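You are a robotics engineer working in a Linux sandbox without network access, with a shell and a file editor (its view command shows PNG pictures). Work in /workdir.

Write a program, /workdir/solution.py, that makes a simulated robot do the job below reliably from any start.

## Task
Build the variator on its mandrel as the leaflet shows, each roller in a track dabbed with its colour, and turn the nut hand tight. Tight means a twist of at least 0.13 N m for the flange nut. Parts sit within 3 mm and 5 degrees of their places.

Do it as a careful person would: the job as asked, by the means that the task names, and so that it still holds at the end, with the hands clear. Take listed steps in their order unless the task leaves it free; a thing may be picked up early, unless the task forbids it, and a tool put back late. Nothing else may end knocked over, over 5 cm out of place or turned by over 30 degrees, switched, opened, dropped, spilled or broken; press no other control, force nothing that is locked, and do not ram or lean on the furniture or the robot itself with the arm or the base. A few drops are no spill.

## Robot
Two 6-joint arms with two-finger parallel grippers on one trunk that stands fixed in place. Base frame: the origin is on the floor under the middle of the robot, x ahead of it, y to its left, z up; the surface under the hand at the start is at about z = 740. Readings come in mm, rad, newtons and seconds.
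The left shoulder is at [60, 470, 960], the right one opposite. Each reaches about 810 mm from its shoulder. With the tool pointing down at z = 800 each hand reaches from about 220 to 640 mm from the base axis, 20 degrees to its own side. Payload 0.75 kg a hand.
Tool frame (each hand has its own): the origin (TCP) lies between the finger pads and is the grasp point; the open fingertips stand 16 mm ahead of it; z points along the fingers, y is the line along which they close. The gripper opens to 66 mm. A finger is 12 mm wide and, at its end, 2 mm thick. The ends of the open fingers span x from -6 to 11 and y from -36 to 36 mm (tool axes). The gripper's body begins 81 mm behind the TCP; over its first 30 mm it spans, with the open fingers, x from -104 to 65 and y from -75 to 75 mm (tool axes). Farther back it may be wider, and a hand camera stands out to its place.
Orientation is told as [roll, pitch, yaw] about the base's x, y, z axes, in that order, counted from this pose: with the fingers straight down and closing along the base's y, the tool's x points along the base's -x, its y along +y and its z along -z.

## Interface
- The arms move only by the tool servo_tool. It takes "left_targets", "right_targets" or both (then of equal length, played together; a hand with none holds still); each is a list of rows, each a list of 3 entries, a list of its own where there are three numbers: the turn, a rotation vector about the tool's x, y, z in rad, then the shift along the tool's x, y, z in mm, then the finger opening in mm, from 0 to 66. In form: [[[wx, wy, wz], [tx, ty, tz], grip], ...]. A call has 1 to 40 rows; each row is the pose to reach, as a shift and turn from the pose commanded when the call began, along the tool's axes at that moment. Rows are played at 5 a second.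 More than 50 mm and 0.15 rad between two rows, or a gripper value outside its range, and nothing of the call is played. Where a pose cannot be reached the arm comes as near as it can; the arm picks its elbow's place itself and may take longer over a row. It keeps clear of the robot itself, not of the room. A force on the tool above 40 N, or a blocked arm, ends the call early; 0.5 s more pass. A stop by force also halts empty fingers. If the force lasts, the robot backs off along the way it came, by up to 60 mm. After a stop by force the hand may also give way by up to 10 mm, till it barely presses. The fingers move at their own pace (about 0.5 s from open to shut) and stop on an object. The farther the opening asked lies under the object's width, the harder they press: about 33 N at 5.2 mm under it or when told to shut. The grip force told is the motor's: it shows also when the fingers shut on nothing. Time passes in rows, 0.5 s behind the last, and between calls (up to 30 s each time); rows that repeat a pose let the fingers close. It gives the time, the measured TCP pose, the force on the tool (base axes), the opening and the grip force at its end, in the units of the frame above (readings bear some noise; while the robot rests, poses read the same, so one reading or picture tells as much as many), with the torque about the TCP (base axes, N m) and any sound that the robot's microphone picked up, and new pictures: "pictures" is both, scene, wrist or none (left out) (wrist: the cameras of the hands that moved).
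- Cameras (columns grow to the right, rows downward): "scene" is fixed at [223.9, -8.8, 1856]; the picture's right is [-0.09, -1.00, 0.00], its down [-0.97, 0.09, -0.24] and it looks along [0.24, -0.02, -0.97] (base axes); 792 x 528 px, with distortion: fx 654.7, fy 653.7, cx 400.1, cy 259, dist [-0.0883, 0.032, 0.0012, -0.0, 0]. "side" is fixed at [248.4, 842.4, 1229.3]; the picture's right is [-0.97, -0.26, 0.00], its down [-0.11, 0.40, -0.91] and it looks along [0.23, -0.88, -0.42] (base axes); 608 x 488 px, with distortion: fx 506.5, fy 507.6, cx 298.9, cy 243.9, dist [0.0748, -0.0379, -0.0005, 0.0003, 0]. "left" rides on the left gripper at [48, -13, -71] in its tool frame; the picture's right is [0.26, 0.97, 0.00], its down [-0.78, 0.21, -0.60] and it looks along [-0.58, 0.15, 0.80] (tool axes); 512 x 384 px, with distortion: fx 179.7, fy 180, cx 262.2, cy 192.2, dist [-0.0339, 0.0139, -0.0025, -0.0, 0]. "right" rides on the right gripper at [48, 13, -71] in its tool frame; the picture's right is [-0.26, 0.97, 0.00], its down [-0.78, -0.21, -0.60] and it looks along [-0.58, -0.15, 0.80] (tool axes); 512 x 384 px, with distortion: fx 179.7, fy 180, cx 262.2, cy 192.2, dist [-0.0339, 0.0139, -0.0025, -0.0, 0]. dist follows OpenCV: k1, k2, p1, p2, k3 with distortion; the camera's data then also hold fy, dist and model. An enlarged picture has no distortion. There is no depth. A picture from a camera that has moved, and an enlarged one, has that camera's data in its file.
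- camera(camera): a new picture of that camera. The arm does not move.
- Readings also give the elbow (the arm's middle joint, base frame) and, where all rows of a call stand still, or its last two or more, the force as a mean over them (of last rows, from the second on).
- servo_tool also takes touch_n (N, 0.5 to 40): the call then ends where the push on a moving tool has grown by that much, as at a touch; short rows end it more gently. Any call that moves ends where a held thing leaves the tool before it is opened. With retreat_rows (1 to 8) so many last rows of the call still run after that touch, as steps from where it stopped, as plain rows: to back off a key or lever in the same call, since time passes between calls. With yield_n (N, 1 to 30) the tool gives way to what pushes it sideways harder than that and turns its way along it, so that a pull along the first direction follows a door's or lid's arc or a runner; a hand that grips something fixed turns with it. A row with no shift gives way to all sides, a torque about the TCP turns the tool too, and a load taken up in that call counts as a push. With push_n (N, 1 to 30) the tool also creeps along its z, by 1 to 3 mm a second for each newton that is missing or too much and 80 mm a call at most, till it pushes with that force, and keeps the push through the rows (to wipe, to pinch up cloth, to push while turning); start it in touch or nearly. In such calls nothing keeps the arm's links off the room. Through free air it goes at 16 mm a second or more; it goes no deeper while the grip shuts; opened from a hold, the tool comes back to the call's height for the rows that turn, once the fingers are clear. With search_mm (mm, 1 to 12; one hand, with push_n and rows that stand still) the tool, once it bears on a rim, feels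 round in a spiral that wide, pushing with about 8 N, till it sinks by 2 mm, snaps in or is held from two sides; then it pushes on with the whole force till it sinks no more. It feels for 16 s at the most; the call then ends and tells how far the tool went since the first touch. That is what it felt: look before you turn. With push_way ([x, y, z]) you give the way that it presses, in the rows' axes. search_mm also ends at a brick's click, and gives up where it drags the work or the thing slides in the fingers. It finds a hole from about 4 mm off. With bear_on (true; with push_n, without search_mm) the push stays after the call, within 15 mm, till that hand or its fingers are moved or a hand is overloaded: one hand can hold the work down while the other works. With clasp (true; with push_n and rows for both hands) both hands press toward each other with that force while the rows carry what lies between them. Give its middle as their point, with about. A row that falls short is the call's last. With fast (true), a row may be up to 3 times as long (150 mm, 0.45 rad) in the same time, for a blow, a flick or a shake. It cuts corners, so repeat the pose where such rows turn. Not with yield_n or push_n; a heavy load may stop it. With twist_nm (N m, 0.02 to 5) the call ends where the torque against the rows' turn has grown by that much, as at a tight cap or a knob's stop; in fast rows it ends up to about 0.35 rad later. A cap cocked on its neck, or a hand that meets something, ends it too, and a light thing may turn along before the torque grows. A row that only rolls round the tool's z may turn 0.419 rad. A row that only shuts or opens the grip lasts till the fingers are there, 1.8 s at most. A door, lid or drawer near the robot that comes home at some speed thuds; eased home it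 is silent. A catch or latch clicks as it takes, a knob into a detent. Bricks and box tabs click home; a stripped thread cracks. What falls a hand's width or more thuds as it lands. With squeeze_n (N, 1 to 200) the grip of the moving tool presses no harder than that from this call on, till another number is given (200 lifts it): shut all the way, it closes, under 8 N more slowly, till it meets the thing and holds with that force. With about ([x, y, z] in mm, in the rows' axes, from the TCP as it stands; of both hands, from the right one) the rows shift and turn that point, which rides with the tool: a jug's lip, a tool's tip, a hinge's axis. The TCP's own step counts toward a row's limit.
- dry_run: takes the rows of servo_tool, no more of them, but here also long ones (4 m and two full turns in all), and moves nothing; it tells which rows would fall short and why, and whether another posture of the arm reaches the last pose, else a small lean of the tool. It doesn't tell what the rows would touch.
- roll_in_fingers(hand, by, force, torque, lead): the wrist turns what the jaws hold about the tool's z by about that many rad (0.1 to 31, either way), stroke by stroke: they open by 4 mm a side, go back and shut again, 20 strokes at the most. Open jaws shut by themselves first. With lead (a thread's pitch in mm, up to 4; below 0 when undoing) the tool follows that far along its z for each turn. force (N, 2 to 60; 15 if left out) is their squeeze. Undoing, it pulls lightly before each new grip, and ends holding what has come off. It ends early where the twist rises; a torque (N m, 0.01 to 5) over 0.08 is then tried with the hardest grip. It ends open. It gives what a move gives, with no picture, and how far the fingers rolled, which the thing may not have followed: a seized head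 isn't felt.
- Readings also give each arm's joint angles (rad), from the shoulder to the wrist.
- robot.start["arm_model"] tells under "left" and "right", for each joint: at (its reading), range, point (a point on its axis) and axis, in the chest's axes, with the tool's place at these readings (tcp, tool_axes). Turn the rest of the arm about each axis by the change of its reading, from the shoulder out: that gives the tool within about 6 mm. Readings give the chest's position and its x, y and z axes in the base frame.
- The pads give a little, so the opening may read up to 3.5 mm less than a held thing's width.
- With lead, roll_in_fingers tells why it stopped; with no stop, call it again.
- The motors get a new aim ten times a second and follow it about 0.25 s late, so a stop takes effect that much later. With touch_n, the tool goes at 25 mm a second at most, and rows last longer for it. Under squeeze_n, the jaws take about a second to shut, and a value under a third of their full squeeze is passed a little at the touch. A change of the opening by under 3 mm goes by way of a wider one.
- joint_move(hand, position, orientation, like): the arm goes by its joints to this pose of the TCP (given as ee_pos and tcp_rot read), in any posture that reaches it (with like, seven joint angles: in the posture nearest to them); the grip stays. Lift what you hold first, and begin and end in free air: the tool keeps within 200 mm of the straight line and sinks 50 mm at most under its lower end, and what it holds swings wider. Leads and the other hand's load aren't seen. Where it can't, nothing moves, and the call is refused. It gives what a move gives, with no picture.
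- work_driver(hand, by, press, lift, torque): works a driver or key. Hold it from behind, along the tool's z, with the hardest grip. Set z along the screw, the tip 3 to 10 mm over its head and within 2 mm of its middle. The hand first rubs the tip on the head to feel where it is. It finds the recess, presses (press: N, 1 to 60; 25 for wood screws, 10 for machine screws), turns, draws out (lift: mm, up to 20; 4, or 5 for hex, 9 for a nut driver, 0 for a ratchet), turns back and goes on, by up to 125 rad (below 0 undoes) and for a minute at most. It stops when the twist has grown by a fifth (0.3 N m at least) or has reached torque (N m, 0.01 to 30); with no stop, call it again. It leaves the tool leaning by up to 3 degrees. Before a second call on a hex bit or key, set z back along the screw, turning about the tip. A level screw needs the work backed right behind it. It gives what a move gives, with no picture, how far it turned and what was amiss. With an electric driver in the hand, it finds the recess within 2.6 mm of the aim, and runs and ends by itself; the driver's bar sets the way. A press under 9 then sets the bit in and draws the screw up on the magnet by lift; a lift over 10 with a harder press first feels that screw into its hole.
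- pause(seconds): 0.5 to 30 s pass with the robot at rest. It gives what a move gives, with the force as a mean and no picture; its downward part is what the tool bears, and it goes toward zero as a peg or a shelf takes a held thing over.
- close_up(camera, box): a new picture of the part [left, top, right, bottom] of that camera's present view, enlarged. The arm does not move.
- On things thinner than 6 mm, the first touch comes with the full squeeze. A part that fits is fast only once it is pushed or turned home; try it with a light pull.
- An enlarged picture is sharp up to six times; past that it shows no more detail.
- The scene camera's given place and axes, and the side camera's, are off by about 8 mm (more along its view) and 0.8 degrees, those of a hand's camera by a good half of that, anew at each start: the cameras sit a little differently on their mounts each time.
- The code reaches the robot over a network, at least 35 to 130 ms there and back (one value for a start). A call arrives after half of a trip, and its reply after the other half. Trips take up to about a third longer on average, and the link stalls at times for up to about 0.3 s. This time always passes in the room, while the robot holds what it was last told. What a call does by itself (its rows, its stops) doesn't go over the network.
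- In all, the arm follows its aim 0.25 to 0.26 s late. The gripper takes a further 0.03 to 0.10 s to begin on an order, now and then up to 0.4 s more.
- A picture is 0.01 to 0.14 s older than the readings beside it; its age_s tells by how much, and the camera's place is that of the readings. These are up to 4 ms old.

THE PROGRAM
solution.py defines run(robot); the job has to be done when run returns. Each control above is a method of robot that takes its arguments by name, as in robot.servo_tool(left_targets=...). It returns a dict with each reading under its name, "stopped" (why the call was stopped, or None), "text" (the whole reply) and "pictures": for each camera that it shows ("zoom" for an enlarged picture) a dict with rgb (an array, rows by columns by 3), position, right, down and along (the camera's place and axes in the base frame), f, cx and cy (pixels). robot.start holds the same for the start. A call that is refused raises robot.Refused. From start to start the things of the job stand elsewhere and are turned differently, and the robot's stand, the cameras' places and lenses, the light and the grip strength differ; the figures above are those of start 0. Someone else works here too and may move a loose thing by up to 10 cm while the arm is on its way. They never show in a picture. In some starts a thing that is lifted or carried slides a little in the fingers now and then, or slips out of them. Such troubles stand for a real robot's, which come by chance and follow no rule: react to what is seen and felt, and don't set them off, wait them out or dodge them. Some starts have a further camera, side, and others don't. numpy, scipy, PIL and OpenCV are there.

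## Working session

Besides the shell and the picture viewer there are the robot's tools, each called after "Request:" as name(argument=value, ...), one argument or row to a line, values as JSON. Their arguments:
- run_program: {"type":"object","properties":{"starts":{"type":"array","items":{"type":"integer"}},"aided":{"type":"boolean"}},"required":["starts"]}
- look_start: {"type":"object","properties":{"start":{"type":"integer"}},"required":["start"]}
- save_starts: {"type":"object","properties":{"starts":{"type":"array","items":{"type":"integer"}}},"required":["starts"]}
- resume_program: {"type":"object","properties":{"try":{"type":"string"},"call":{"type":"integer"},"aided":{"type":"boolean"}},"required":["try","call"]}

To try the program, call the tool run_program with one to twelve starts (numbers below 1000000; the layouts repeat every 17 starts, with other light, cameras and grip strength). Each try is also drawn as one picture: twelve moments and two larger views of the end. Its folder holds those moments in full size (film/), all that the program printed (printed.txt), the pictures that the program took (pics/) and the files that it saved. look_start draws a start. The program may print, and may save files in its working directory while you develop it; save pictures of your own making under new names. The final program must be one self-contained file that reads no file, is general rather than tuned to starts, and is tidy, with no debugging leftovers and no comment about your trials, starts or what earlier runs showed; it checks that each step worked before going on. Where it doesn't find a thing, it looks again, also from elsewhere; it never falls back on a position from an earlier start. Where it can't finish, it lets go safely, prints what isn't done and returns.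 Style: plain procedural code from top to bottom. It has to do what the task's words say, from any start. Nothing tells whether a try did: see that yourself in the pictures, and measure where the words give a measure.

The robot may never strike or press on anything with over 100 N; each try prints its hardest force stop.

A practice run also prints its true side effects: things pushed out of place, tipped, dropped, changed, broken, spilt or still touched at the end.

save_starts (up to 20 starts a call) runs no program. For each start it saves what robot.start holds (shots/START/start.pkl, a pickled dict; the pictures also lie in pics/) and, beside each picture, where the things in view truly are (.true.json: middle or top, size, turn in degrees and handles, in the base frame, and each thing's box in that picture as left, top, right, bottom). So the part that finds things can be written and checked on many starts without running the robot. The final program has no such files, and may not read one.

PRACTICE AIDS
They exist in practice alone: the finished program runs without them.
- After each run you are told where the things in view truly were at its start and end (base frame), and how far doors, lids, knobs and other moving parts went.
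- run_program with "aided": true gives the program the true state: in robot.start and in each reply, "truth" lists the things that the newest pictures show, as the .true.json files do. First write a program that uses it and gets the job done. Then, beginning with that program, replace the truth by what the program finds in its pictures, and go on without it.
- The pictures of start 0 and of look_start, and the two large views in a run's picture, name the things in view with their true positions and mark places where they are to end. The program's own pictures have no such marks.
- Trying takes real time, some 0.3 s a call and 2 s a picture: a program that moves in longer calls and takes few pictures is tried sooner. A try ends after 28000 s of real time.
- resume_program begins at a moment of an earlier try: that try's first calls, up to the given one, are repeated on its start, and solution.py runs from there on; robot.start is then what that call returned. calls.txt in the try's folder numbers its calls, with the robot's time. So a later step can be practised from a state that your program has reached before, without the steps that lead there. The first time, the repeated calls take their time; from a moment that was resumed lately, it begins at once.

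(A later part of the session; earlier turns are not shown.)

```bash
cd /workdir/dev; cat h_plan.py z_log.py k_run.py; cat ../x1.py ../p1.py ../p2.py ../nt.py ../sub.py
```

```text
# ---------------------------------------------------------------- choosing grips, and stops on the way

LEG = 10.0
COLUMN = np.array([0, 3, 7, 12, 18, 26, 36, 48, 62, 78, 95])


def column(T, rise):
    return shifted(T, np.append(COLUMN[COLUMN < rise], rise)[:, None] * UP)


def rate_grips(states, holds, floors, rise):
    """The cost for each hand, pose of a part and grip; infinite out of reach or where the hand would meet the floor."""
    T = states[:, None] @ np.array([g["G"] for g in holds])
    corners = np.array([[(x, y, z) for x, z, half in ((-1.3, 15.2, 2), (8.7, 15.2, 2), (62, -66, 0), (-99, -97, 0), (0, -77, 76))
                         for y in (-half - g["width"] / 2 * (z > 0), half + g["width"] / 2 * (z > 0))] for g in holds])
    ok = (T[..., 2, 2] < -0.45) & (np.einsum("snj,nkj->snk", T[..., 2, :3], corners).min(2) + T[..., 2, 3] > floors[:, None])
    cost = np.full((2,) + ok.shape, np.inf)
    for i, h in enumerate(HANDS):
        cost[i][ok] = np.maximum(strain(h, T[ok]), strain(h, shifted(T[ok], rise * UP)))
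    return cost


def room_to_take(part, lying, T, grip):
    """What it costs to take a part that lies so at the tool pose T, and how wide the fingers can open for it."""
    around = others(part)
    if clearance(T, hand_points(grip["width"]), around) > 0:
        for margin, cost in ((6, 0), (4, 0.5), (2.2, 1.5)):
            points, poses = hand_points(grip["width"] + 2 * margin), column(T, 40)
            if clearance(poses, points, around + [(part["shape"], lying)]) > 0:
                loose = [(p["shape"], p["T"]) for p in PARTS if p is not part and p["T"] is not None and not p["seated"]]
                return cost + 2 * (clearance(poses, points, loose, floor=False) < 2), grip["width"] + 2 * margin
    return np.inf, None


def room_to_leave(part, T, grip, rise):
    """What it costs to let go of a part at the tool pose T, how far above it that has to be, and how wide the fingers can open."""
    around = others(part)
    for margin, cost in ((4, 0), (1.7, 0.6)):
        points = np.vstack([hand_points(grip["width"]), hand_points(grip["width"] + 2 * margin)[:-len(BODY)]])
        lift = next((z for z in range(6) if clearance(shifted(T, z * UP), points, around) > 0), None)
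        if lift is not None and clearance(column(shifted(T, lift * UP), rise), points, around) > 0:
            return cost + 0.3 * lift, dict(lift=lift, release=grip["width"] + 2 * margin)
    return np.inf, {}


def free_spots(part):
    """Places spread over the table where a part can be put down between two grips."""
    x, y = (a.ravel() for a in np.meshgrid(np.arange(290, 620, 15.0), np.arange(-390, 440, 15.0)))
    X, size = np.stack([x, y, 0 * x], 1), part["shape"]["radius"]
    X[:, 2] = ground(X)
    u = project(MAP, X)[0].round().astype(int)
    room = np.minimum(gaps(X + 4 * UP, others(part, *BOARDS.values()), 90, floor=False), W["table"][u[:, 1], u[:, 0]] - 8)
    for h, board in BOARDS.items():
        Y = apply(inv(board["T"]), X)[:, :2]
        edge = np.abs((np.abs(Y) - [140, 110]).max(1))
        room = np.minimum(room, np.min([edge + 10] + [np.hypot(*(Y - (x, y)).T) - r + 8 for x, y, r, _ in PEGS[h]], 0))
    spots = []
    for anchor in ((360, 0), (460, 0), (400, 170), (400, -170), (430, 330), (430, -330)):
        merit = np.minimum(room - size, 55) - 0.3 * np.hypot(x - anchor[0], y - anchor[1]) - 8 * (X[:, 2] > TABLE)
        k = np.where(room > size + 12, merit, -np.inf).argmax()
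        if room[k] > size + 12 and all(np.linalg.norm(X[k] - s) > 45 for s in spots):
            spots.append(X[k])
    return spots


def stops_for(part):
    """The poses in which a part may lie on the way, those in which it may be let go, and which of the first each of the second leads to."""
    k, m = part["kind"], part["shape"]
    lying, let_go, leads, costs = [], [], [], []
    yaws = pose(R=rz(np.radians(np.arange(0, 360, 30 if len(k["rests"]) > 1 else 120))))
    for X in free_spots(part):
        for n, (R, _) in enumerate(k["rests"]):
            tips = [turn(a * axis) for a in k["tips"] * (n == 0) if a for axis in np.vstack([np.eye(3)[:2], -np.eye(3)[:2]])]
            poses = [pose(X) @ yaws @ pose(-X) @ resting(m, tip @ R, X) for tip in [LEVEL] + tips]
            leads += [len(yaws) * len(lying) + np.arange(len(yaws))] * len(poses)
            costs += [np.full(len(yaws), 2 * (n > 0) + 5 * np.linalg.norm(rotvec(tip))) for tip in [LEVEL] + tips]
            lying.append(poses[0])
            let_go += poses
    return [np.concatenate(a) if a else None for a in (lying, let_go, leads, costs)]


def rise_over(k):
    """How far above its seat a part hovers before it is lowered."""
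    return 22 + k["mouth"] - k["seat"] if is_any(k, ROLLER, SLIDER) else 148 - k["seat"]


def skewed(part, angle):
    return nudge(part["T"], np.r_[0, 0, 0, angle * UP], middle_of(part))


def plan(part, goals, held=None):
    """The best way to bring a part to one of the goals; gives its first leg, with the cost of the whole.

    held: the hand and the grip, if the part is in one already."""
    best = dict(cost=np.inf)
    for with_stops in (False, True):
        for skew in (0, 0.3, -0.3) if is_any(part["kind"], NUT, SLIDER) and not held else (0,):
            if best["cost"] > (1 + with_stops) * LEG + 8 * (skew != 0):
                leg = cheapest_way(part, goals, held, with_stops, skew)
                best = min(best, dict(leg, cost=leg["cost"] + 4 * (skew != 0), skew=skew), key=lambda b: b["cost"])
    return best


def cheapest_way(part, goals, held, with_stops, skew):
    """skew: how far the first grip is turned off the part's faces, which the closing fingers then set straight."""
    k = part["kind"]
    holds = k["grips"] + ([held[1]] if held else [])
    goals = (np.array(goals)[:, None] @ k["same"]).reshape(-1, 4, 4)
    starts, ends, leads, costs = skewed(part, skew)[None], goals, np.zeros(0, int), np.zeros(0)
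    take = rate_grips(starts, holds, np.array([TABLE]), 40)
    leave = rate_grips(goals, holds, np.full(len(goals), TABLE), rise_over(k))
    if with_stops:
        lying, let_go, leads, costs = stops_for(part)
        if lying is None:
            return dict(cost=np.inf)
        take = np.concatenate([take, rate_grips(lying, holds, ground(lying[:, :3, 3]), 40)], 1)
        leave = np.concatenate([leave, rate_grips(let_go, holds, ground(let_go[:, :3, 3]) - 3, 40)], 1)
        starts, ends = np.concatenate([starts, lying]), np.concatenate([goals, let_go])
    take += LEG + np.array([g["cost"] for g in holds])
    if held:
        take[:, 0], take[:, :, -1] = np.inf, np.inf
        take[HANDS.index(held[0]), 0, -1] = LEG
    G, checked = np.array([g["G"] for g in holds]), {}
    for _ in range(600):
        worth = np.r_[np.zeros(len(goals)), np.full(len(leads), np.inf)]
        for _ in range(4 if with_stops else 1):
            onward = (leave + worth[:, None]).min(1)
            value = (take + onward[:, None]).min((0, 2))
            used, worth = worth, np.r_[worth[:len(goals)], value[1 + leads] + costs]
        if not np.isfinite(value[0]):
            break
        legs, s, changed = [], 0, False
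        while not changed and len(legs) < 5:
            i, g = np.unravel_index((take[:, s] + onward).argmin(), onward.shape)
            e = (leave[i, :, g] + used).argmin()
            if ("take", s, g) not in checked:
                cost, checked["take", s, g] = (0, None) if held and s == 0 else room_to_take(part, starts[s] if s else part["T"], starts[s] @ G[g], holds[g])
                take[:, s, g] += cost
                changed |= cost > 0
            if ("leave", e, g) not in checked:
                T = ends[e] @ G[g]
                cost, how = room_to_leave(part, T, holds[g], rise_over(k) if e < len(goals) else 40)
                alike = [(e, g)] if e >= len(goals) else np.argwhere(np.abs((goals[:, None, :3] @ G[:, :, 2:]) - T[:3, 2:]).max((2, 3)) < 0.01)
                for e2, g2 in alike:
                    if ("leave", e2, g2) not in checked and holds[g2]["width"] == holds[g]["width"] and abs((ends[e2] @ G[g2])[:3, 1] @ T[:3, 1]) > 0.999:
                        checked["leave", e2, g2] = how
                        leave[:, e2, g2] += cost
                changed |= cost > 0
            legs.append(dict(checked["leave", e, g], hand=HANDS[i], grip=holds[g], opening=checked["take", s, g], to=ends[e], home=e < len(goals)))
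            if e < len(goals):
                break
            s = 1 + leads[e - len(goals)]
        if not changed:
            return dict(legs[0], cost=value[0], legs=legs)
    return dict(cost=np.inf)


def goals_for(part):
    """Where on the mandrel a part may go now."""
    k, M = part["kind"], MANDREL["T"]
    if not is_any(k, ROLLER, PLATE, SLIDER):
        return [M @ pose([0, 0, k["seat"]], rz(a)) for a in np.radians(np.arange(0, 120, 15) if k is PULLEY else [0])]
    face = parts_of(PULLEY)[0]
    axis = pose(np.append(face["T"][:2, 3], M[2, 3]), rz(yaw_of(face["T"])))
    if k is PLATE:
        return [pose(M[:3, 3] + k["seat"] * UP, axis[:3, :3])]
    if k is ROLLER:
        places = [axis @ pose(R=rz(a)) @ pose([31.2, 0, k["seat"]], ALONG_Y) for a, dab in zip(TRACKS, face["dabs"]) if dab == part["colour"]]
    else:
        places = [axis @ pose(R=rz(n * THIRD)) @ pose([44, 0, k["seat"]]) for n in range(3)]
    return [T for T in places if all(np.linalg.norm(T[:3, 3] - p["T"][:3, 3]) > 15 for p in parts_of(k) if p["seated"])]


def yaw_of(T):
    return np.arctan2(T[1, 0], T[0, 0])


def about_shaft(angle):
    return pose(MANDREL["T"][:3, 3]) @ pose(R=rz(angle)) @ pose(-MANDREL["T"][:3, 3])


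def turning_parts():
    return [p for p in PARTS if p["seated"] and is_any(p["kind"], PULLEY, ROLLER, PLATE, SLIDER)]


def spin_model(angle):
    for p in turning_parts():
        p["T"] = about_shaft(angle) @ p["T"]


def next_move(k):
    """The best thing to do for the parts of a kind that are not yet seated: a leg for one of them, or a turn of the pulley first."""
    waiting = sorted((p for p in parts_of(k) if not p["seated"] and p["T"] is not None), key=lambda p: -np.linalg.norm(p["T"][:2, 3] - MANDREL["T"][:2, 3]))
    if k is ROLLER:
        waiting = list({p["colour"]: p for p in waiting}.values())
    options = [dict(plan(p, goals_for(p)), part=p) for p in waiting if goals_for(p)]
    best = min(options, key=lambda o: o["cost"], default=dict(cost=np.inf))
    if is_any(k, ROLLER, SLIDER) and best["cost"] > 2 * LEG:
        centre = MANDREL["T"][:3, 3]
        for h in HANDS:
            facing = np.arctan2(*(SHOULDER[h] - centre)[1::-1])
            angle, _ = min(((wrap(facing - np.arctan2(*(T[:3, 3] - centre)[1::-1])), n) for n, p in enumerate(waiting) for T in goals_for(p)), key=lambda a: abs(a[0]))
            if abs(angle) > 0.1 and np.linalg.norm((SHOULDER[h] - centre)[:2]) < 740:
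                spin_model(angle)
                cost = min(plan(p, goals_for(p))["cost"] for p in waiting if goals_for(p)) + 0.6 * LEG
                spin_model(-angle)
                if cost < best["cost"]:
                    best = dict(cost=cost, turn=angle)
    return best


def plan_stroke(part, holds, angle, hands=HANDS):
    """A grip with which a hand can turn a part on the shaft by as much of the angle as possible."""
    angles = np.linspace(0, angle, int(abs(angle) / 0.085) + 2)
    arcs = (about_shaft(angles) @ part["T"])[:, None] @ np.array([g["G"] for g in holds])
    options = []
    for h in hands:
        cost = np.maximum(strain(h, arcs), strain(h, shifted(arcs, 35 * UP)))
        count = np.isfinite(np.cumsum(cost, 0)).sum(0)
        options += [(cost[:n, g].mean() - 12 * abs(angles[n - 1]) + 2 * is_parked(h), h, g, n) for g, n in enumerate(count) if n > 1]
    still = others(part, *turning_parts()) if part["kind"] is not NUT else others(part)
    for _, h, g, n in sorted(options)[:300]:
        cost, opening = room_to_take(part, part["T"], arcs[0, g], holds[g])
        if cost < np.inf and clearance(arcs[:n, g], hand_points(opening), still) > 0:
            return dict(hand=h, grip=holds[g], opening=opening, angle=angles[n - 1])
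    raise Setback("no way to turn the " + part["kind"]["name"])


import pickle, time, os


class Logged:
    def __init__(self, robot):
        self.robot, self.start, self.Refused, self.n, self.calls, self.t = robot, robot.start, robot.Refused, 0, 0, 0
        self.keep('start', {}, robot.start)

    def keep(self, tag, kw, r):
        d = {k: v for k, v in r.items() if k not in ('pictures',)}
        self.t = r.get('time_s', self.t)
        d['pictures'] = {c: {k: v for k, v in p.items() if k != 'rgb'} for c, p in r.get('pictures', {}).items()}
        d.update(tag=tag, args=kw, files={}, call=self.calls, cpu=time.process_time(), wall=time.time())
        for c, p in r.get('pictures', {}).items():
            if c == 'zoom':
                self.n += 1
                d['files'][c] = f = 'v%03d.png' % self.n
                cv2.imwrite(f, p['rgb'][..., ::-1], [cv2.IMWRITE_PNG_COMPRESSION, 1])
                p['n'] = self.n
        pickle.dump(d, open('log.pkl', 'ab'))

    def __getattr__(self, name):
        def call(**kw):
            r = getattr(self.robot, name)(**kw)
            self.calls += 1
            self.keep(name, kw, r)
            return r
        return call


def state():
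    return dict(CAL=CAL, ARM={h: dict(a, held=None if a['held'] is None else [p is a['held'] for p in PARTS].index(True)) for h, a in ARM.items()},
                W={k: v for k, v in W.items() if k != 'robot' and k != 'table'},
                sightings=[dict(s, thing=[t is s['thing'] for t in THINGS].index(True)) for s in SIGHTINGS],
                things=[{k: v for k, v in t.items() if k not in ('shape', 'kind', 'views')} for t in THINGS])


def restore(s):
    for h in HANDS:
        CAL[h].update(s['CAL'][h]); ARM[h].update(s['ARM'][h])
        if ARM[h]['held'] is not None: ARM[h]['held'] = PARTS[ARM[h]['held']]
    W.update(s['W'])
    for t, u in zip(THINGS, s['things']): t.update(u)
    SIGHTINGS[:] = [dict(u, thing=THINGS[u['thing']]) for u in s.get('sightings', [])]
    W['table'] = s.get('table')


def resume(robot, path):
    robot = Logged(robot)
    restore(pickle.load(open(path, 'rb')))
    W['robot'] = robot
    robot.calls = int(path[-8:-4])
    return robot


def say(*a):
    r = W['robot']
    line = ' '.join(np.array2string(np.asarray(x, float), precision=2, suppress_small=True, max_line_width=200) if isinstance(x, (np.ndarray, list, tuple, float, np.floating)) else str(x) for x in a)
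    open('trace.txt', 'a').write('%4d %5.0f %s\n' % (r.calls, r.t, line))


def note(tag, v, items, score, **kw):
    r = W['robot']
    say(tag, 'v%s' % (v or {}).get('n', ''), score)
    if v is not None and 'n' in v:
        pickle.dump(dict(tag=tag, n=v['n'], call=r.calls, score=score, view={k: x for k, x in v.items() if isinstance(k, str) and k not in ('rgb', 'fingers')},
                         items=[([i for i, t in enumerate(THINGS) if t['shape'] is m][0], T) for m, T in items], things=[t['T'] for t in THINGS], **kw), open('notes.pkl', 'ab'))
    elif v is not None:
        cv2.imwrite('map%03d.png' % r.calls, (v['rgb'] // 64).astype(np.uint8)[..., ::-1])


def checkpoint(tag):
    say('CHECKPOINT', tag, 'cpu', time.process_time())
    pickle.dump(dict(state(), table=W.get('table')), open('ck%04d.pkl' % W['robot'].calls, 'wb'))


def run(robot):
    robot = Logged(robot)  #D
    W["robot"] = robot
    take_in(robot.start)
    for h in HANDS:
        picture = robot.start["pictures"][h]
        W["lens", h] = dict(f=picture["f"], c=np.array([picture["cx"], picture["cy"]]), size=np.array([512, 384]))
        note_mount(h, robot.start)
    survey()
    checkpoint("survey")
    print([k["name"] for k in missing_kinds()])
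def run(robot):
    resume(robot, '/workdir/runs/015_start36/ck0083.pkl')
    for h, kinds in (('left', (NUT, BOSS, SHIM, RING)), ('right', (WASHER, GEAR, ROLLER, SLIDER))):
        for k in kinds:
            p = parts_of(k)[1] if is_any(k, ROLLER, SLIDER) else parts_of(k)[0]
            earlier = []
            for n in range(4):
                X = middle_of(p)
                c, T = viewpoint(h, X, 110 + p['shape']['radius'], 790, earlier)
                earlier.append(T)
                travel(h, T)
                v = look(h, X, p['shape']['radius'] + 8)
                note('multi ' + k['name'], v, [(p['shape'], p['T'])], 0)
from nt import *
import dv
RUNS={0:'018_start51',1:'018_start52',2:'015_start36',3:'017_start37',4:'017_start38',5:'017_start39',6:'017_start40',7:'017_start41',8:'018_start59',9:'017_start43',10:'017_start44',11:'018_start45',12:'018_start46',13:'018_start47',14:'018_start48',15:'018_start49',16:'018_start50'}
def setup(L):
    load_ck(rd(RUNS[L]))
    if L==1: parts_of(BOSS)[0]['T']=pose([528.5,206,740])
    if L==4: parts_of(GEAR)[0]['T']=BOARDS['right']['T']@STANDS['right'][0][1]
    if L==10: parts_of(PULLEY)[0]['T']=pose([567,295,749])
    if L==16: parts_of(BOSS)[0]['T']=pose([393,352,740])
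    if L==9: parts_of(NUT)[0]['T']=pose(apply(BOARDS['left']['T'],[14,-8,9]))
    if L==7: parts_of(SLIDER)[2]['T']=pose(apply(BOARDS['right']['T'],[104,-94,9]),rz(np.radians(67)))
def tl(leg,T):
    R=(T@leg['grip']['G'])[:3,:3]; return int(round(np.degrees(np.arctan2(R[2,0],-R[2,2]))))
if __name__=='__main__':
  for L in map(int,sys.argv[1:]):
    setup(L); print('layout',L); t00=time.process_time()
    for k in KINDS:
        if os.environ.get('ONLY') and k['name'][-3:] not in os.environ['ONLY']:
            for p in parts_of(k):
                p['T']=goals_for(p)[0]; p['seated']=True; p['dabs']=['blue','yellow']*3
            continue
        out=[]; t0=time.process_time()
        while any(not p['seated'] for p in parts_of(k)) and len(out)<25:
            m=next_move(k)
            if not np.isfinite(m['cost']): out.append('FAIL'); 
            if not np.isfinite(m['cost']):
                p=[p for p in parts_of(k) if not p['seated']][0]; p['T']=goals_for(p)[0]; p['seated']=True
            elif 'turn' in m:
                face=parts_of(PULLEY if k is ROLLER else PLATE)[0]
                try: s=plan_stroke(face,RIM_GRIPS if k is ROLLER else PLATE['grips'],m['turn']); out.append('turn%s%d/%d'%(s['hand'][0],np.degrees(s['angle']),np.degrees(m['turn']))); spin_model(s['angle'])
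                except Setback: out.append('NOTURN'); spin_model(m['turn'])
                continue
            else:
                p=m['part']; out.append('%s%s(%d>%d c%.0f%s%s)'%(m['hand'][0],'H' if m['home'] else 's',tl(m,p['T']),tl(m,m['to']),m['cost'],(' l%d'%m['lift'] if m['lift'] else '')+(' skew' if m['skew'] else ''),' o%.0f'%(m['opening']-m['grip']['width']) if m['opening']-m['grip']['width']<11 else '')); p['T']=m['to']; p['seated']=m['home']
                if not m['home']:
                    R=p['T'][:3,:3]
                    if R[2,2]>0.7: R=turn(np.cross(R[:,2],UP)/max(1e-9,np.linalg.norm(np.cross(R[:,2],UP)))*np.arccos(min(1,R[2,2])))@R
                    p['T']=resting(p['shape'],R,middle_of(p))
            if k is PULLEY: p['dabs']=['blue','yellow']*3
        print('  ',k['name'][-6:],' '.join(out),'[%.0fs]'%(time.process_time()-t0))
from p1 import *
def name_of(t): return t['kind']['name'] if 'kind' in t else 'mandrel' if t is MANDREL else 'leaflet' if t is LEAFLET else 'board' if t is not THINGS[0] else 'robot'
def culprit(poses,pts,part=None):
    r=[(clearance(poses,pts,[(t['shape'],t['T'])],floor=False),name_of(t)) for t in THINGS if t['T'] is not None and t is not part]+[(clearance(poses,pts,[]),'table')]
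    c=min(r); return '%s %.1f'%(c[1],c[0])
def seat_before(k):
    for kk in KINDS[:[x is k for x in KINDS].index(True)]:
        for p in parts_of(kk):
            p['T']=goals_for(p)[0]; p['seated']=True
            if kk is PULLEY: p['dabs']=['blue','yellow']*3
def why(L,k,i=0):
    setup(L); seat_before(k); p=parts_of(k)[i]
    print('== L',L,k['name'],middle_of(p),'z axis',p['T'][:3,2],'x axis',p['T'][:3,0],'dist',[int(np.linalg.norm((SHOULDER[h]-middle_of(p))[:2])) for h in HANDS])
    c=rate_grips(p['T'][None],k['grips'],np.array([TABLE]),40)[:,0]
    from collections import Counter
    for hi,h in enumerate(HANDS):
        ok=[];bad=Counter()
        for g in np.flatnonzero(np.isfinite(c[hi])):
            G=k['grips'][g]; T=p['T']@G['G']
            if np.isfinite(room_to_take(p,p["T"],T,G)[0]): ok.append((G['width'],tl(dict(grip=G),p['T']),int(np.degrees(np.arccos(-G['G'][2,2])))))
            else: bad[culprit(column(T,40),hand_points(G['width']+4.4)).split()[0]]+=1
        print('  ',h,'ok (w,tilt,approach)',sorted(set(ok)),dict(bad))
    goals=(np.array(goals_for(p))[:,None]@k['same']).reshape(-1,4,4)
    c=rate_grips(goals,k['grips'],np.full(len(goals),TABLE),rise_over(k))
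    for hi,h in enumerate(HANDS):
        print('   leave',h,sorted({(k['grips'][g]['width'],tl(dict(grip=k['grips'][g]),goals[e]),bool(np.isfinite(room_to_leave(p,goals[e]@k['grips'][g]['G'],k['grips'][g],rise_over(k))[0]))) for e,g in np.argwhere(np.isfinite(c[hi]))[:300]}))
    print('   spots',[s.astype(int).tolist() for s in free_spots(p)])
if __name__=='__main__':
    for a in eval(sys.argv[1]): why(*a)
"""python3 nt.py rundir tagprefix [cols w] [n1,n2..] -> pics/m.png : the notes of a run, with the fitted edges drawn"""
from dv import *
def load_notes(run):
    out=[]; f=open(run+'/notes.pkl','rb')
    while True:
        try: out.append(pickle.load(f))
        except EOFError: return out
def view_of(run,d):
    v=dict(d['view']); rgb=cv2.imread(run+'/v%03d.png'%d['n'])[...,::-1]
    v['rgb']=make_view(dict(rgb=rgb,f=1,cx=0,cy=0),None)['rgb']; v['sharp']=rgb
    v['fingers']=[(fingers_shape(v['width']),v['tool'],-0.8)]
    return v
def sheet(ims,cols,w,out='/workdir/pics/m.png'):
    h=w*3//4; ims=[cv2.resize(i,(w,h),interpolation=cv2.INTER_AREA) for i in ims]
    ims+=[np.zeros((h,w,3),np.uint8)]*(-len(ims)%cols)
    cv2.imwrite(out,np.vstack([np.hstack(ims[k:k+cols]) for k in range(0,len(ims),cols)]))
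def drawn(run,d,marks=True):
    v=view_of(run,d); v['name']=''
    items=[(THINGS[i]['shape'],T) for i,T in d['items']]
    rest=[(t['shape'],T) for t,T in zip(THINGS,d['things']) if T is not None and all(np.linalg.norm(T[:3,3]-U[:3,3])>6 or t['shape'] is not m for m,U in items)]
    im=np.ascontiguousarray(v['sharp'][...,::-1])
    for m,T in items*marks:
        X,D=seen_edges(v,m,T,rest+[it for it in items if it[1] is not T])
        if len(X)==0: continue
        u,n,_=edge_lines(v,apply(T,X),D@T[:3,:3].T); o,w=match_edges(v,u,n,1.0)
        for p,ww in zip(u,w): cv2.circle(im,tuple((p*16).astype(int)),18,(0,255,0) if ww>0.4 else (255,0,255),-1,cv2.LINE_AA,4)
    cv2.putText(im,'%s %d %s %s'%(run.split('start')[-1],d['n'],d['tag'][:22],np.round(np.max(d['score']),2)),(3,22),0,0.8,(0,0,255),2)
    return im
exec(open('/workdir/dev/z_log.py').read().split('def say')[0])
def rd(run): return sorted(glob.glob('/workdir/runs/*'+run))[-1]
def load_ck(run,k=-1):
    restore(pickle.load(open(sorted(glob.glob(run+'/ck*.pkl'))[k],'rb')))
def log_views(run,ns=None):
    V={}
    for d in load_log(run):
        if d['tag']!='close_up': take_in(d); continue
        n=int(d['files']['zoom'][1:4])
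        if ns is None or n in ns:
            p=dict(d['pictures']['zoom'],rgb=cv2.imread(run+'/'+d['files']['zoom'])[...,::-1]); V[n]=dict(hand_view(d['args']['camera'],p),n=n,sharp=p['rgb'],name=str(n))
    return V
SV=[1,2,3,4,*range(8,24),*range(27,39)]
if __name__=='__main__':
    ims=[]
    for run in sys.argv[1].split(','):
        run=sorted(glob.glob('/workdir/runs/*'+run))[-1]
        N=[d for d in load_notes(run) if d['tag'].startswith(sys.argv[2])]
        if len(sys.argv)>5: N=[d for d in N if d['n'] in eval(sys.argv[5]+',')]
        ims+=[drawn(run,d) for d in N]
    print(len(ims)); sheet(ims,int(sys.argv[3]),int(sys.argv[4]))
def sub(f,a,b,n=1):
    f='/workdir/dev/'+f+'.py' if '.' not in f else f
    s=open(f).read(); assert s.count(a)>=1,(f,a); assert n!=1 or s.count(a)==1,('many',f,a); open(f,'w').write(s.replace(a,b))
```

```bash
cd /workdir; cat t4.py; ls runs; ls runs/018_start46 | head -30; cat runs/018_start46/trace.txt | tail -30
```

```text
from nt import *
ims=[]
for run in sys.argv[1].split(','):
  run=sorted(glob.glob('/workdir/runs/*'+run))[-1]
  for d in load_notes(run):
    if not d['tag'].startswith('examine'): continue
    v=view_of(run,d)
    for t,T in zip(THINGS,d['things']): t['T']=T
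    kinds=[BOSS,SLIDER,NUT]+[k for k in (GEAR,ROLLER,WASHER,SHIM,RING) if k['name'] in d['kinds']]
    for k in kinds:
        for p in parts_of(k): p['T']=None
    t0=time.process_time()
    R=[(*match([v],k,rest_guesses(k,d['X']),d['radius'],others()),k) for k in kinds]
    sc,T,k=max(R,key=lambda r:r[0])
    print(run[-2:],d['n'],np.round([r[0] for r in R],2),k['name'],T[:3,3],round(time.process_time()-t0,1))
    d.update(items=[([t['shape'] is k['shape'] for t in THINGS].index(True),T)],score=sc,tag=k['name'],things=[t['T'] for t in THINGS]); ims.append(drawn(run,d))
sheet(ims,8,240)
002_start15
003_start15
004_start15
006_start1
006_start15
006_start2
006_start3
007_start15
008_start11
008_start13
009_start11
009_start13
010_start11
010_start13
010_start6
010_start7
011_start11
012_start11
013_start17
013_start18
013_start19
013_start20
013_start21
013_start22
013_start23
013_start24
013_start25
014_start26
014_start27
014_start28
014_start29
014_start30
014_start31
014_start32
014_start33
015_start34
015_start35
015_start36
016_start36
017_start37
017_start38
017_start39
017_start40
017_start41
017_start42
017_start43
017_start44
018_start45
018_start46
018_start47
018_start48
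018_start49
018_start50
018_start51
018_start52
018_start59
calls.txt
ck0083.pkl
film
film.png
log.pkl
map072.png
notes.pkl
pics
printed.txt
solution.py
trace.txt
v001.png
v002.png
v003.png
v004.png
v005.png
v006.png
v007.png
v008.png
v009.png
v010.png
v011.png
v012.png
v013.png
v014.png
v015.png
v016.png
v017.png
v018.png
v019.png
  57    45 mandrel v39 0.79
  59    49 mandrel v40 0.76
  61    56 mandrel v41 0.8
  63    61 mandrel v42 0.77
  66    69 mandrel v43 0.73
  68    72 mandrel v44 0.79
  70    76 mandrel v45 0.74
  72    83 mandrel v46 0.75
  72    83 stand copper shim v 0.78
  72    83 stand red ring v 0.8
  72    83 stand starter gear v 0.57
  72    83 stand washer v 0.76
  72    83 stand roller v 0.69
  72    83 stand roller v 0.61
  72    83 stand roller v 0.65
  72    83 stand roller v 0.66
  72    83 stand roller v 0.62
  72    83 stand roller v 0.72
  72    83 map sliding pulley face v 0.75
  72    83 map ramp plate v 0.81
  72    83 map v 0
  74   100 examine nylon slider v47 [0.16 0.75 0.27]
  76   103 examine nylon slider v48 [0.18 0.74 0.32]
  78   107 examine nylon slider v49 [0.27 0.91 0.18]
  81   117 examine flange nut v50 [0.25 0.79]
  83   121 examine boss v51 [0.71]
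  83   121 CHECKPOINT survey cpu 21.93
```

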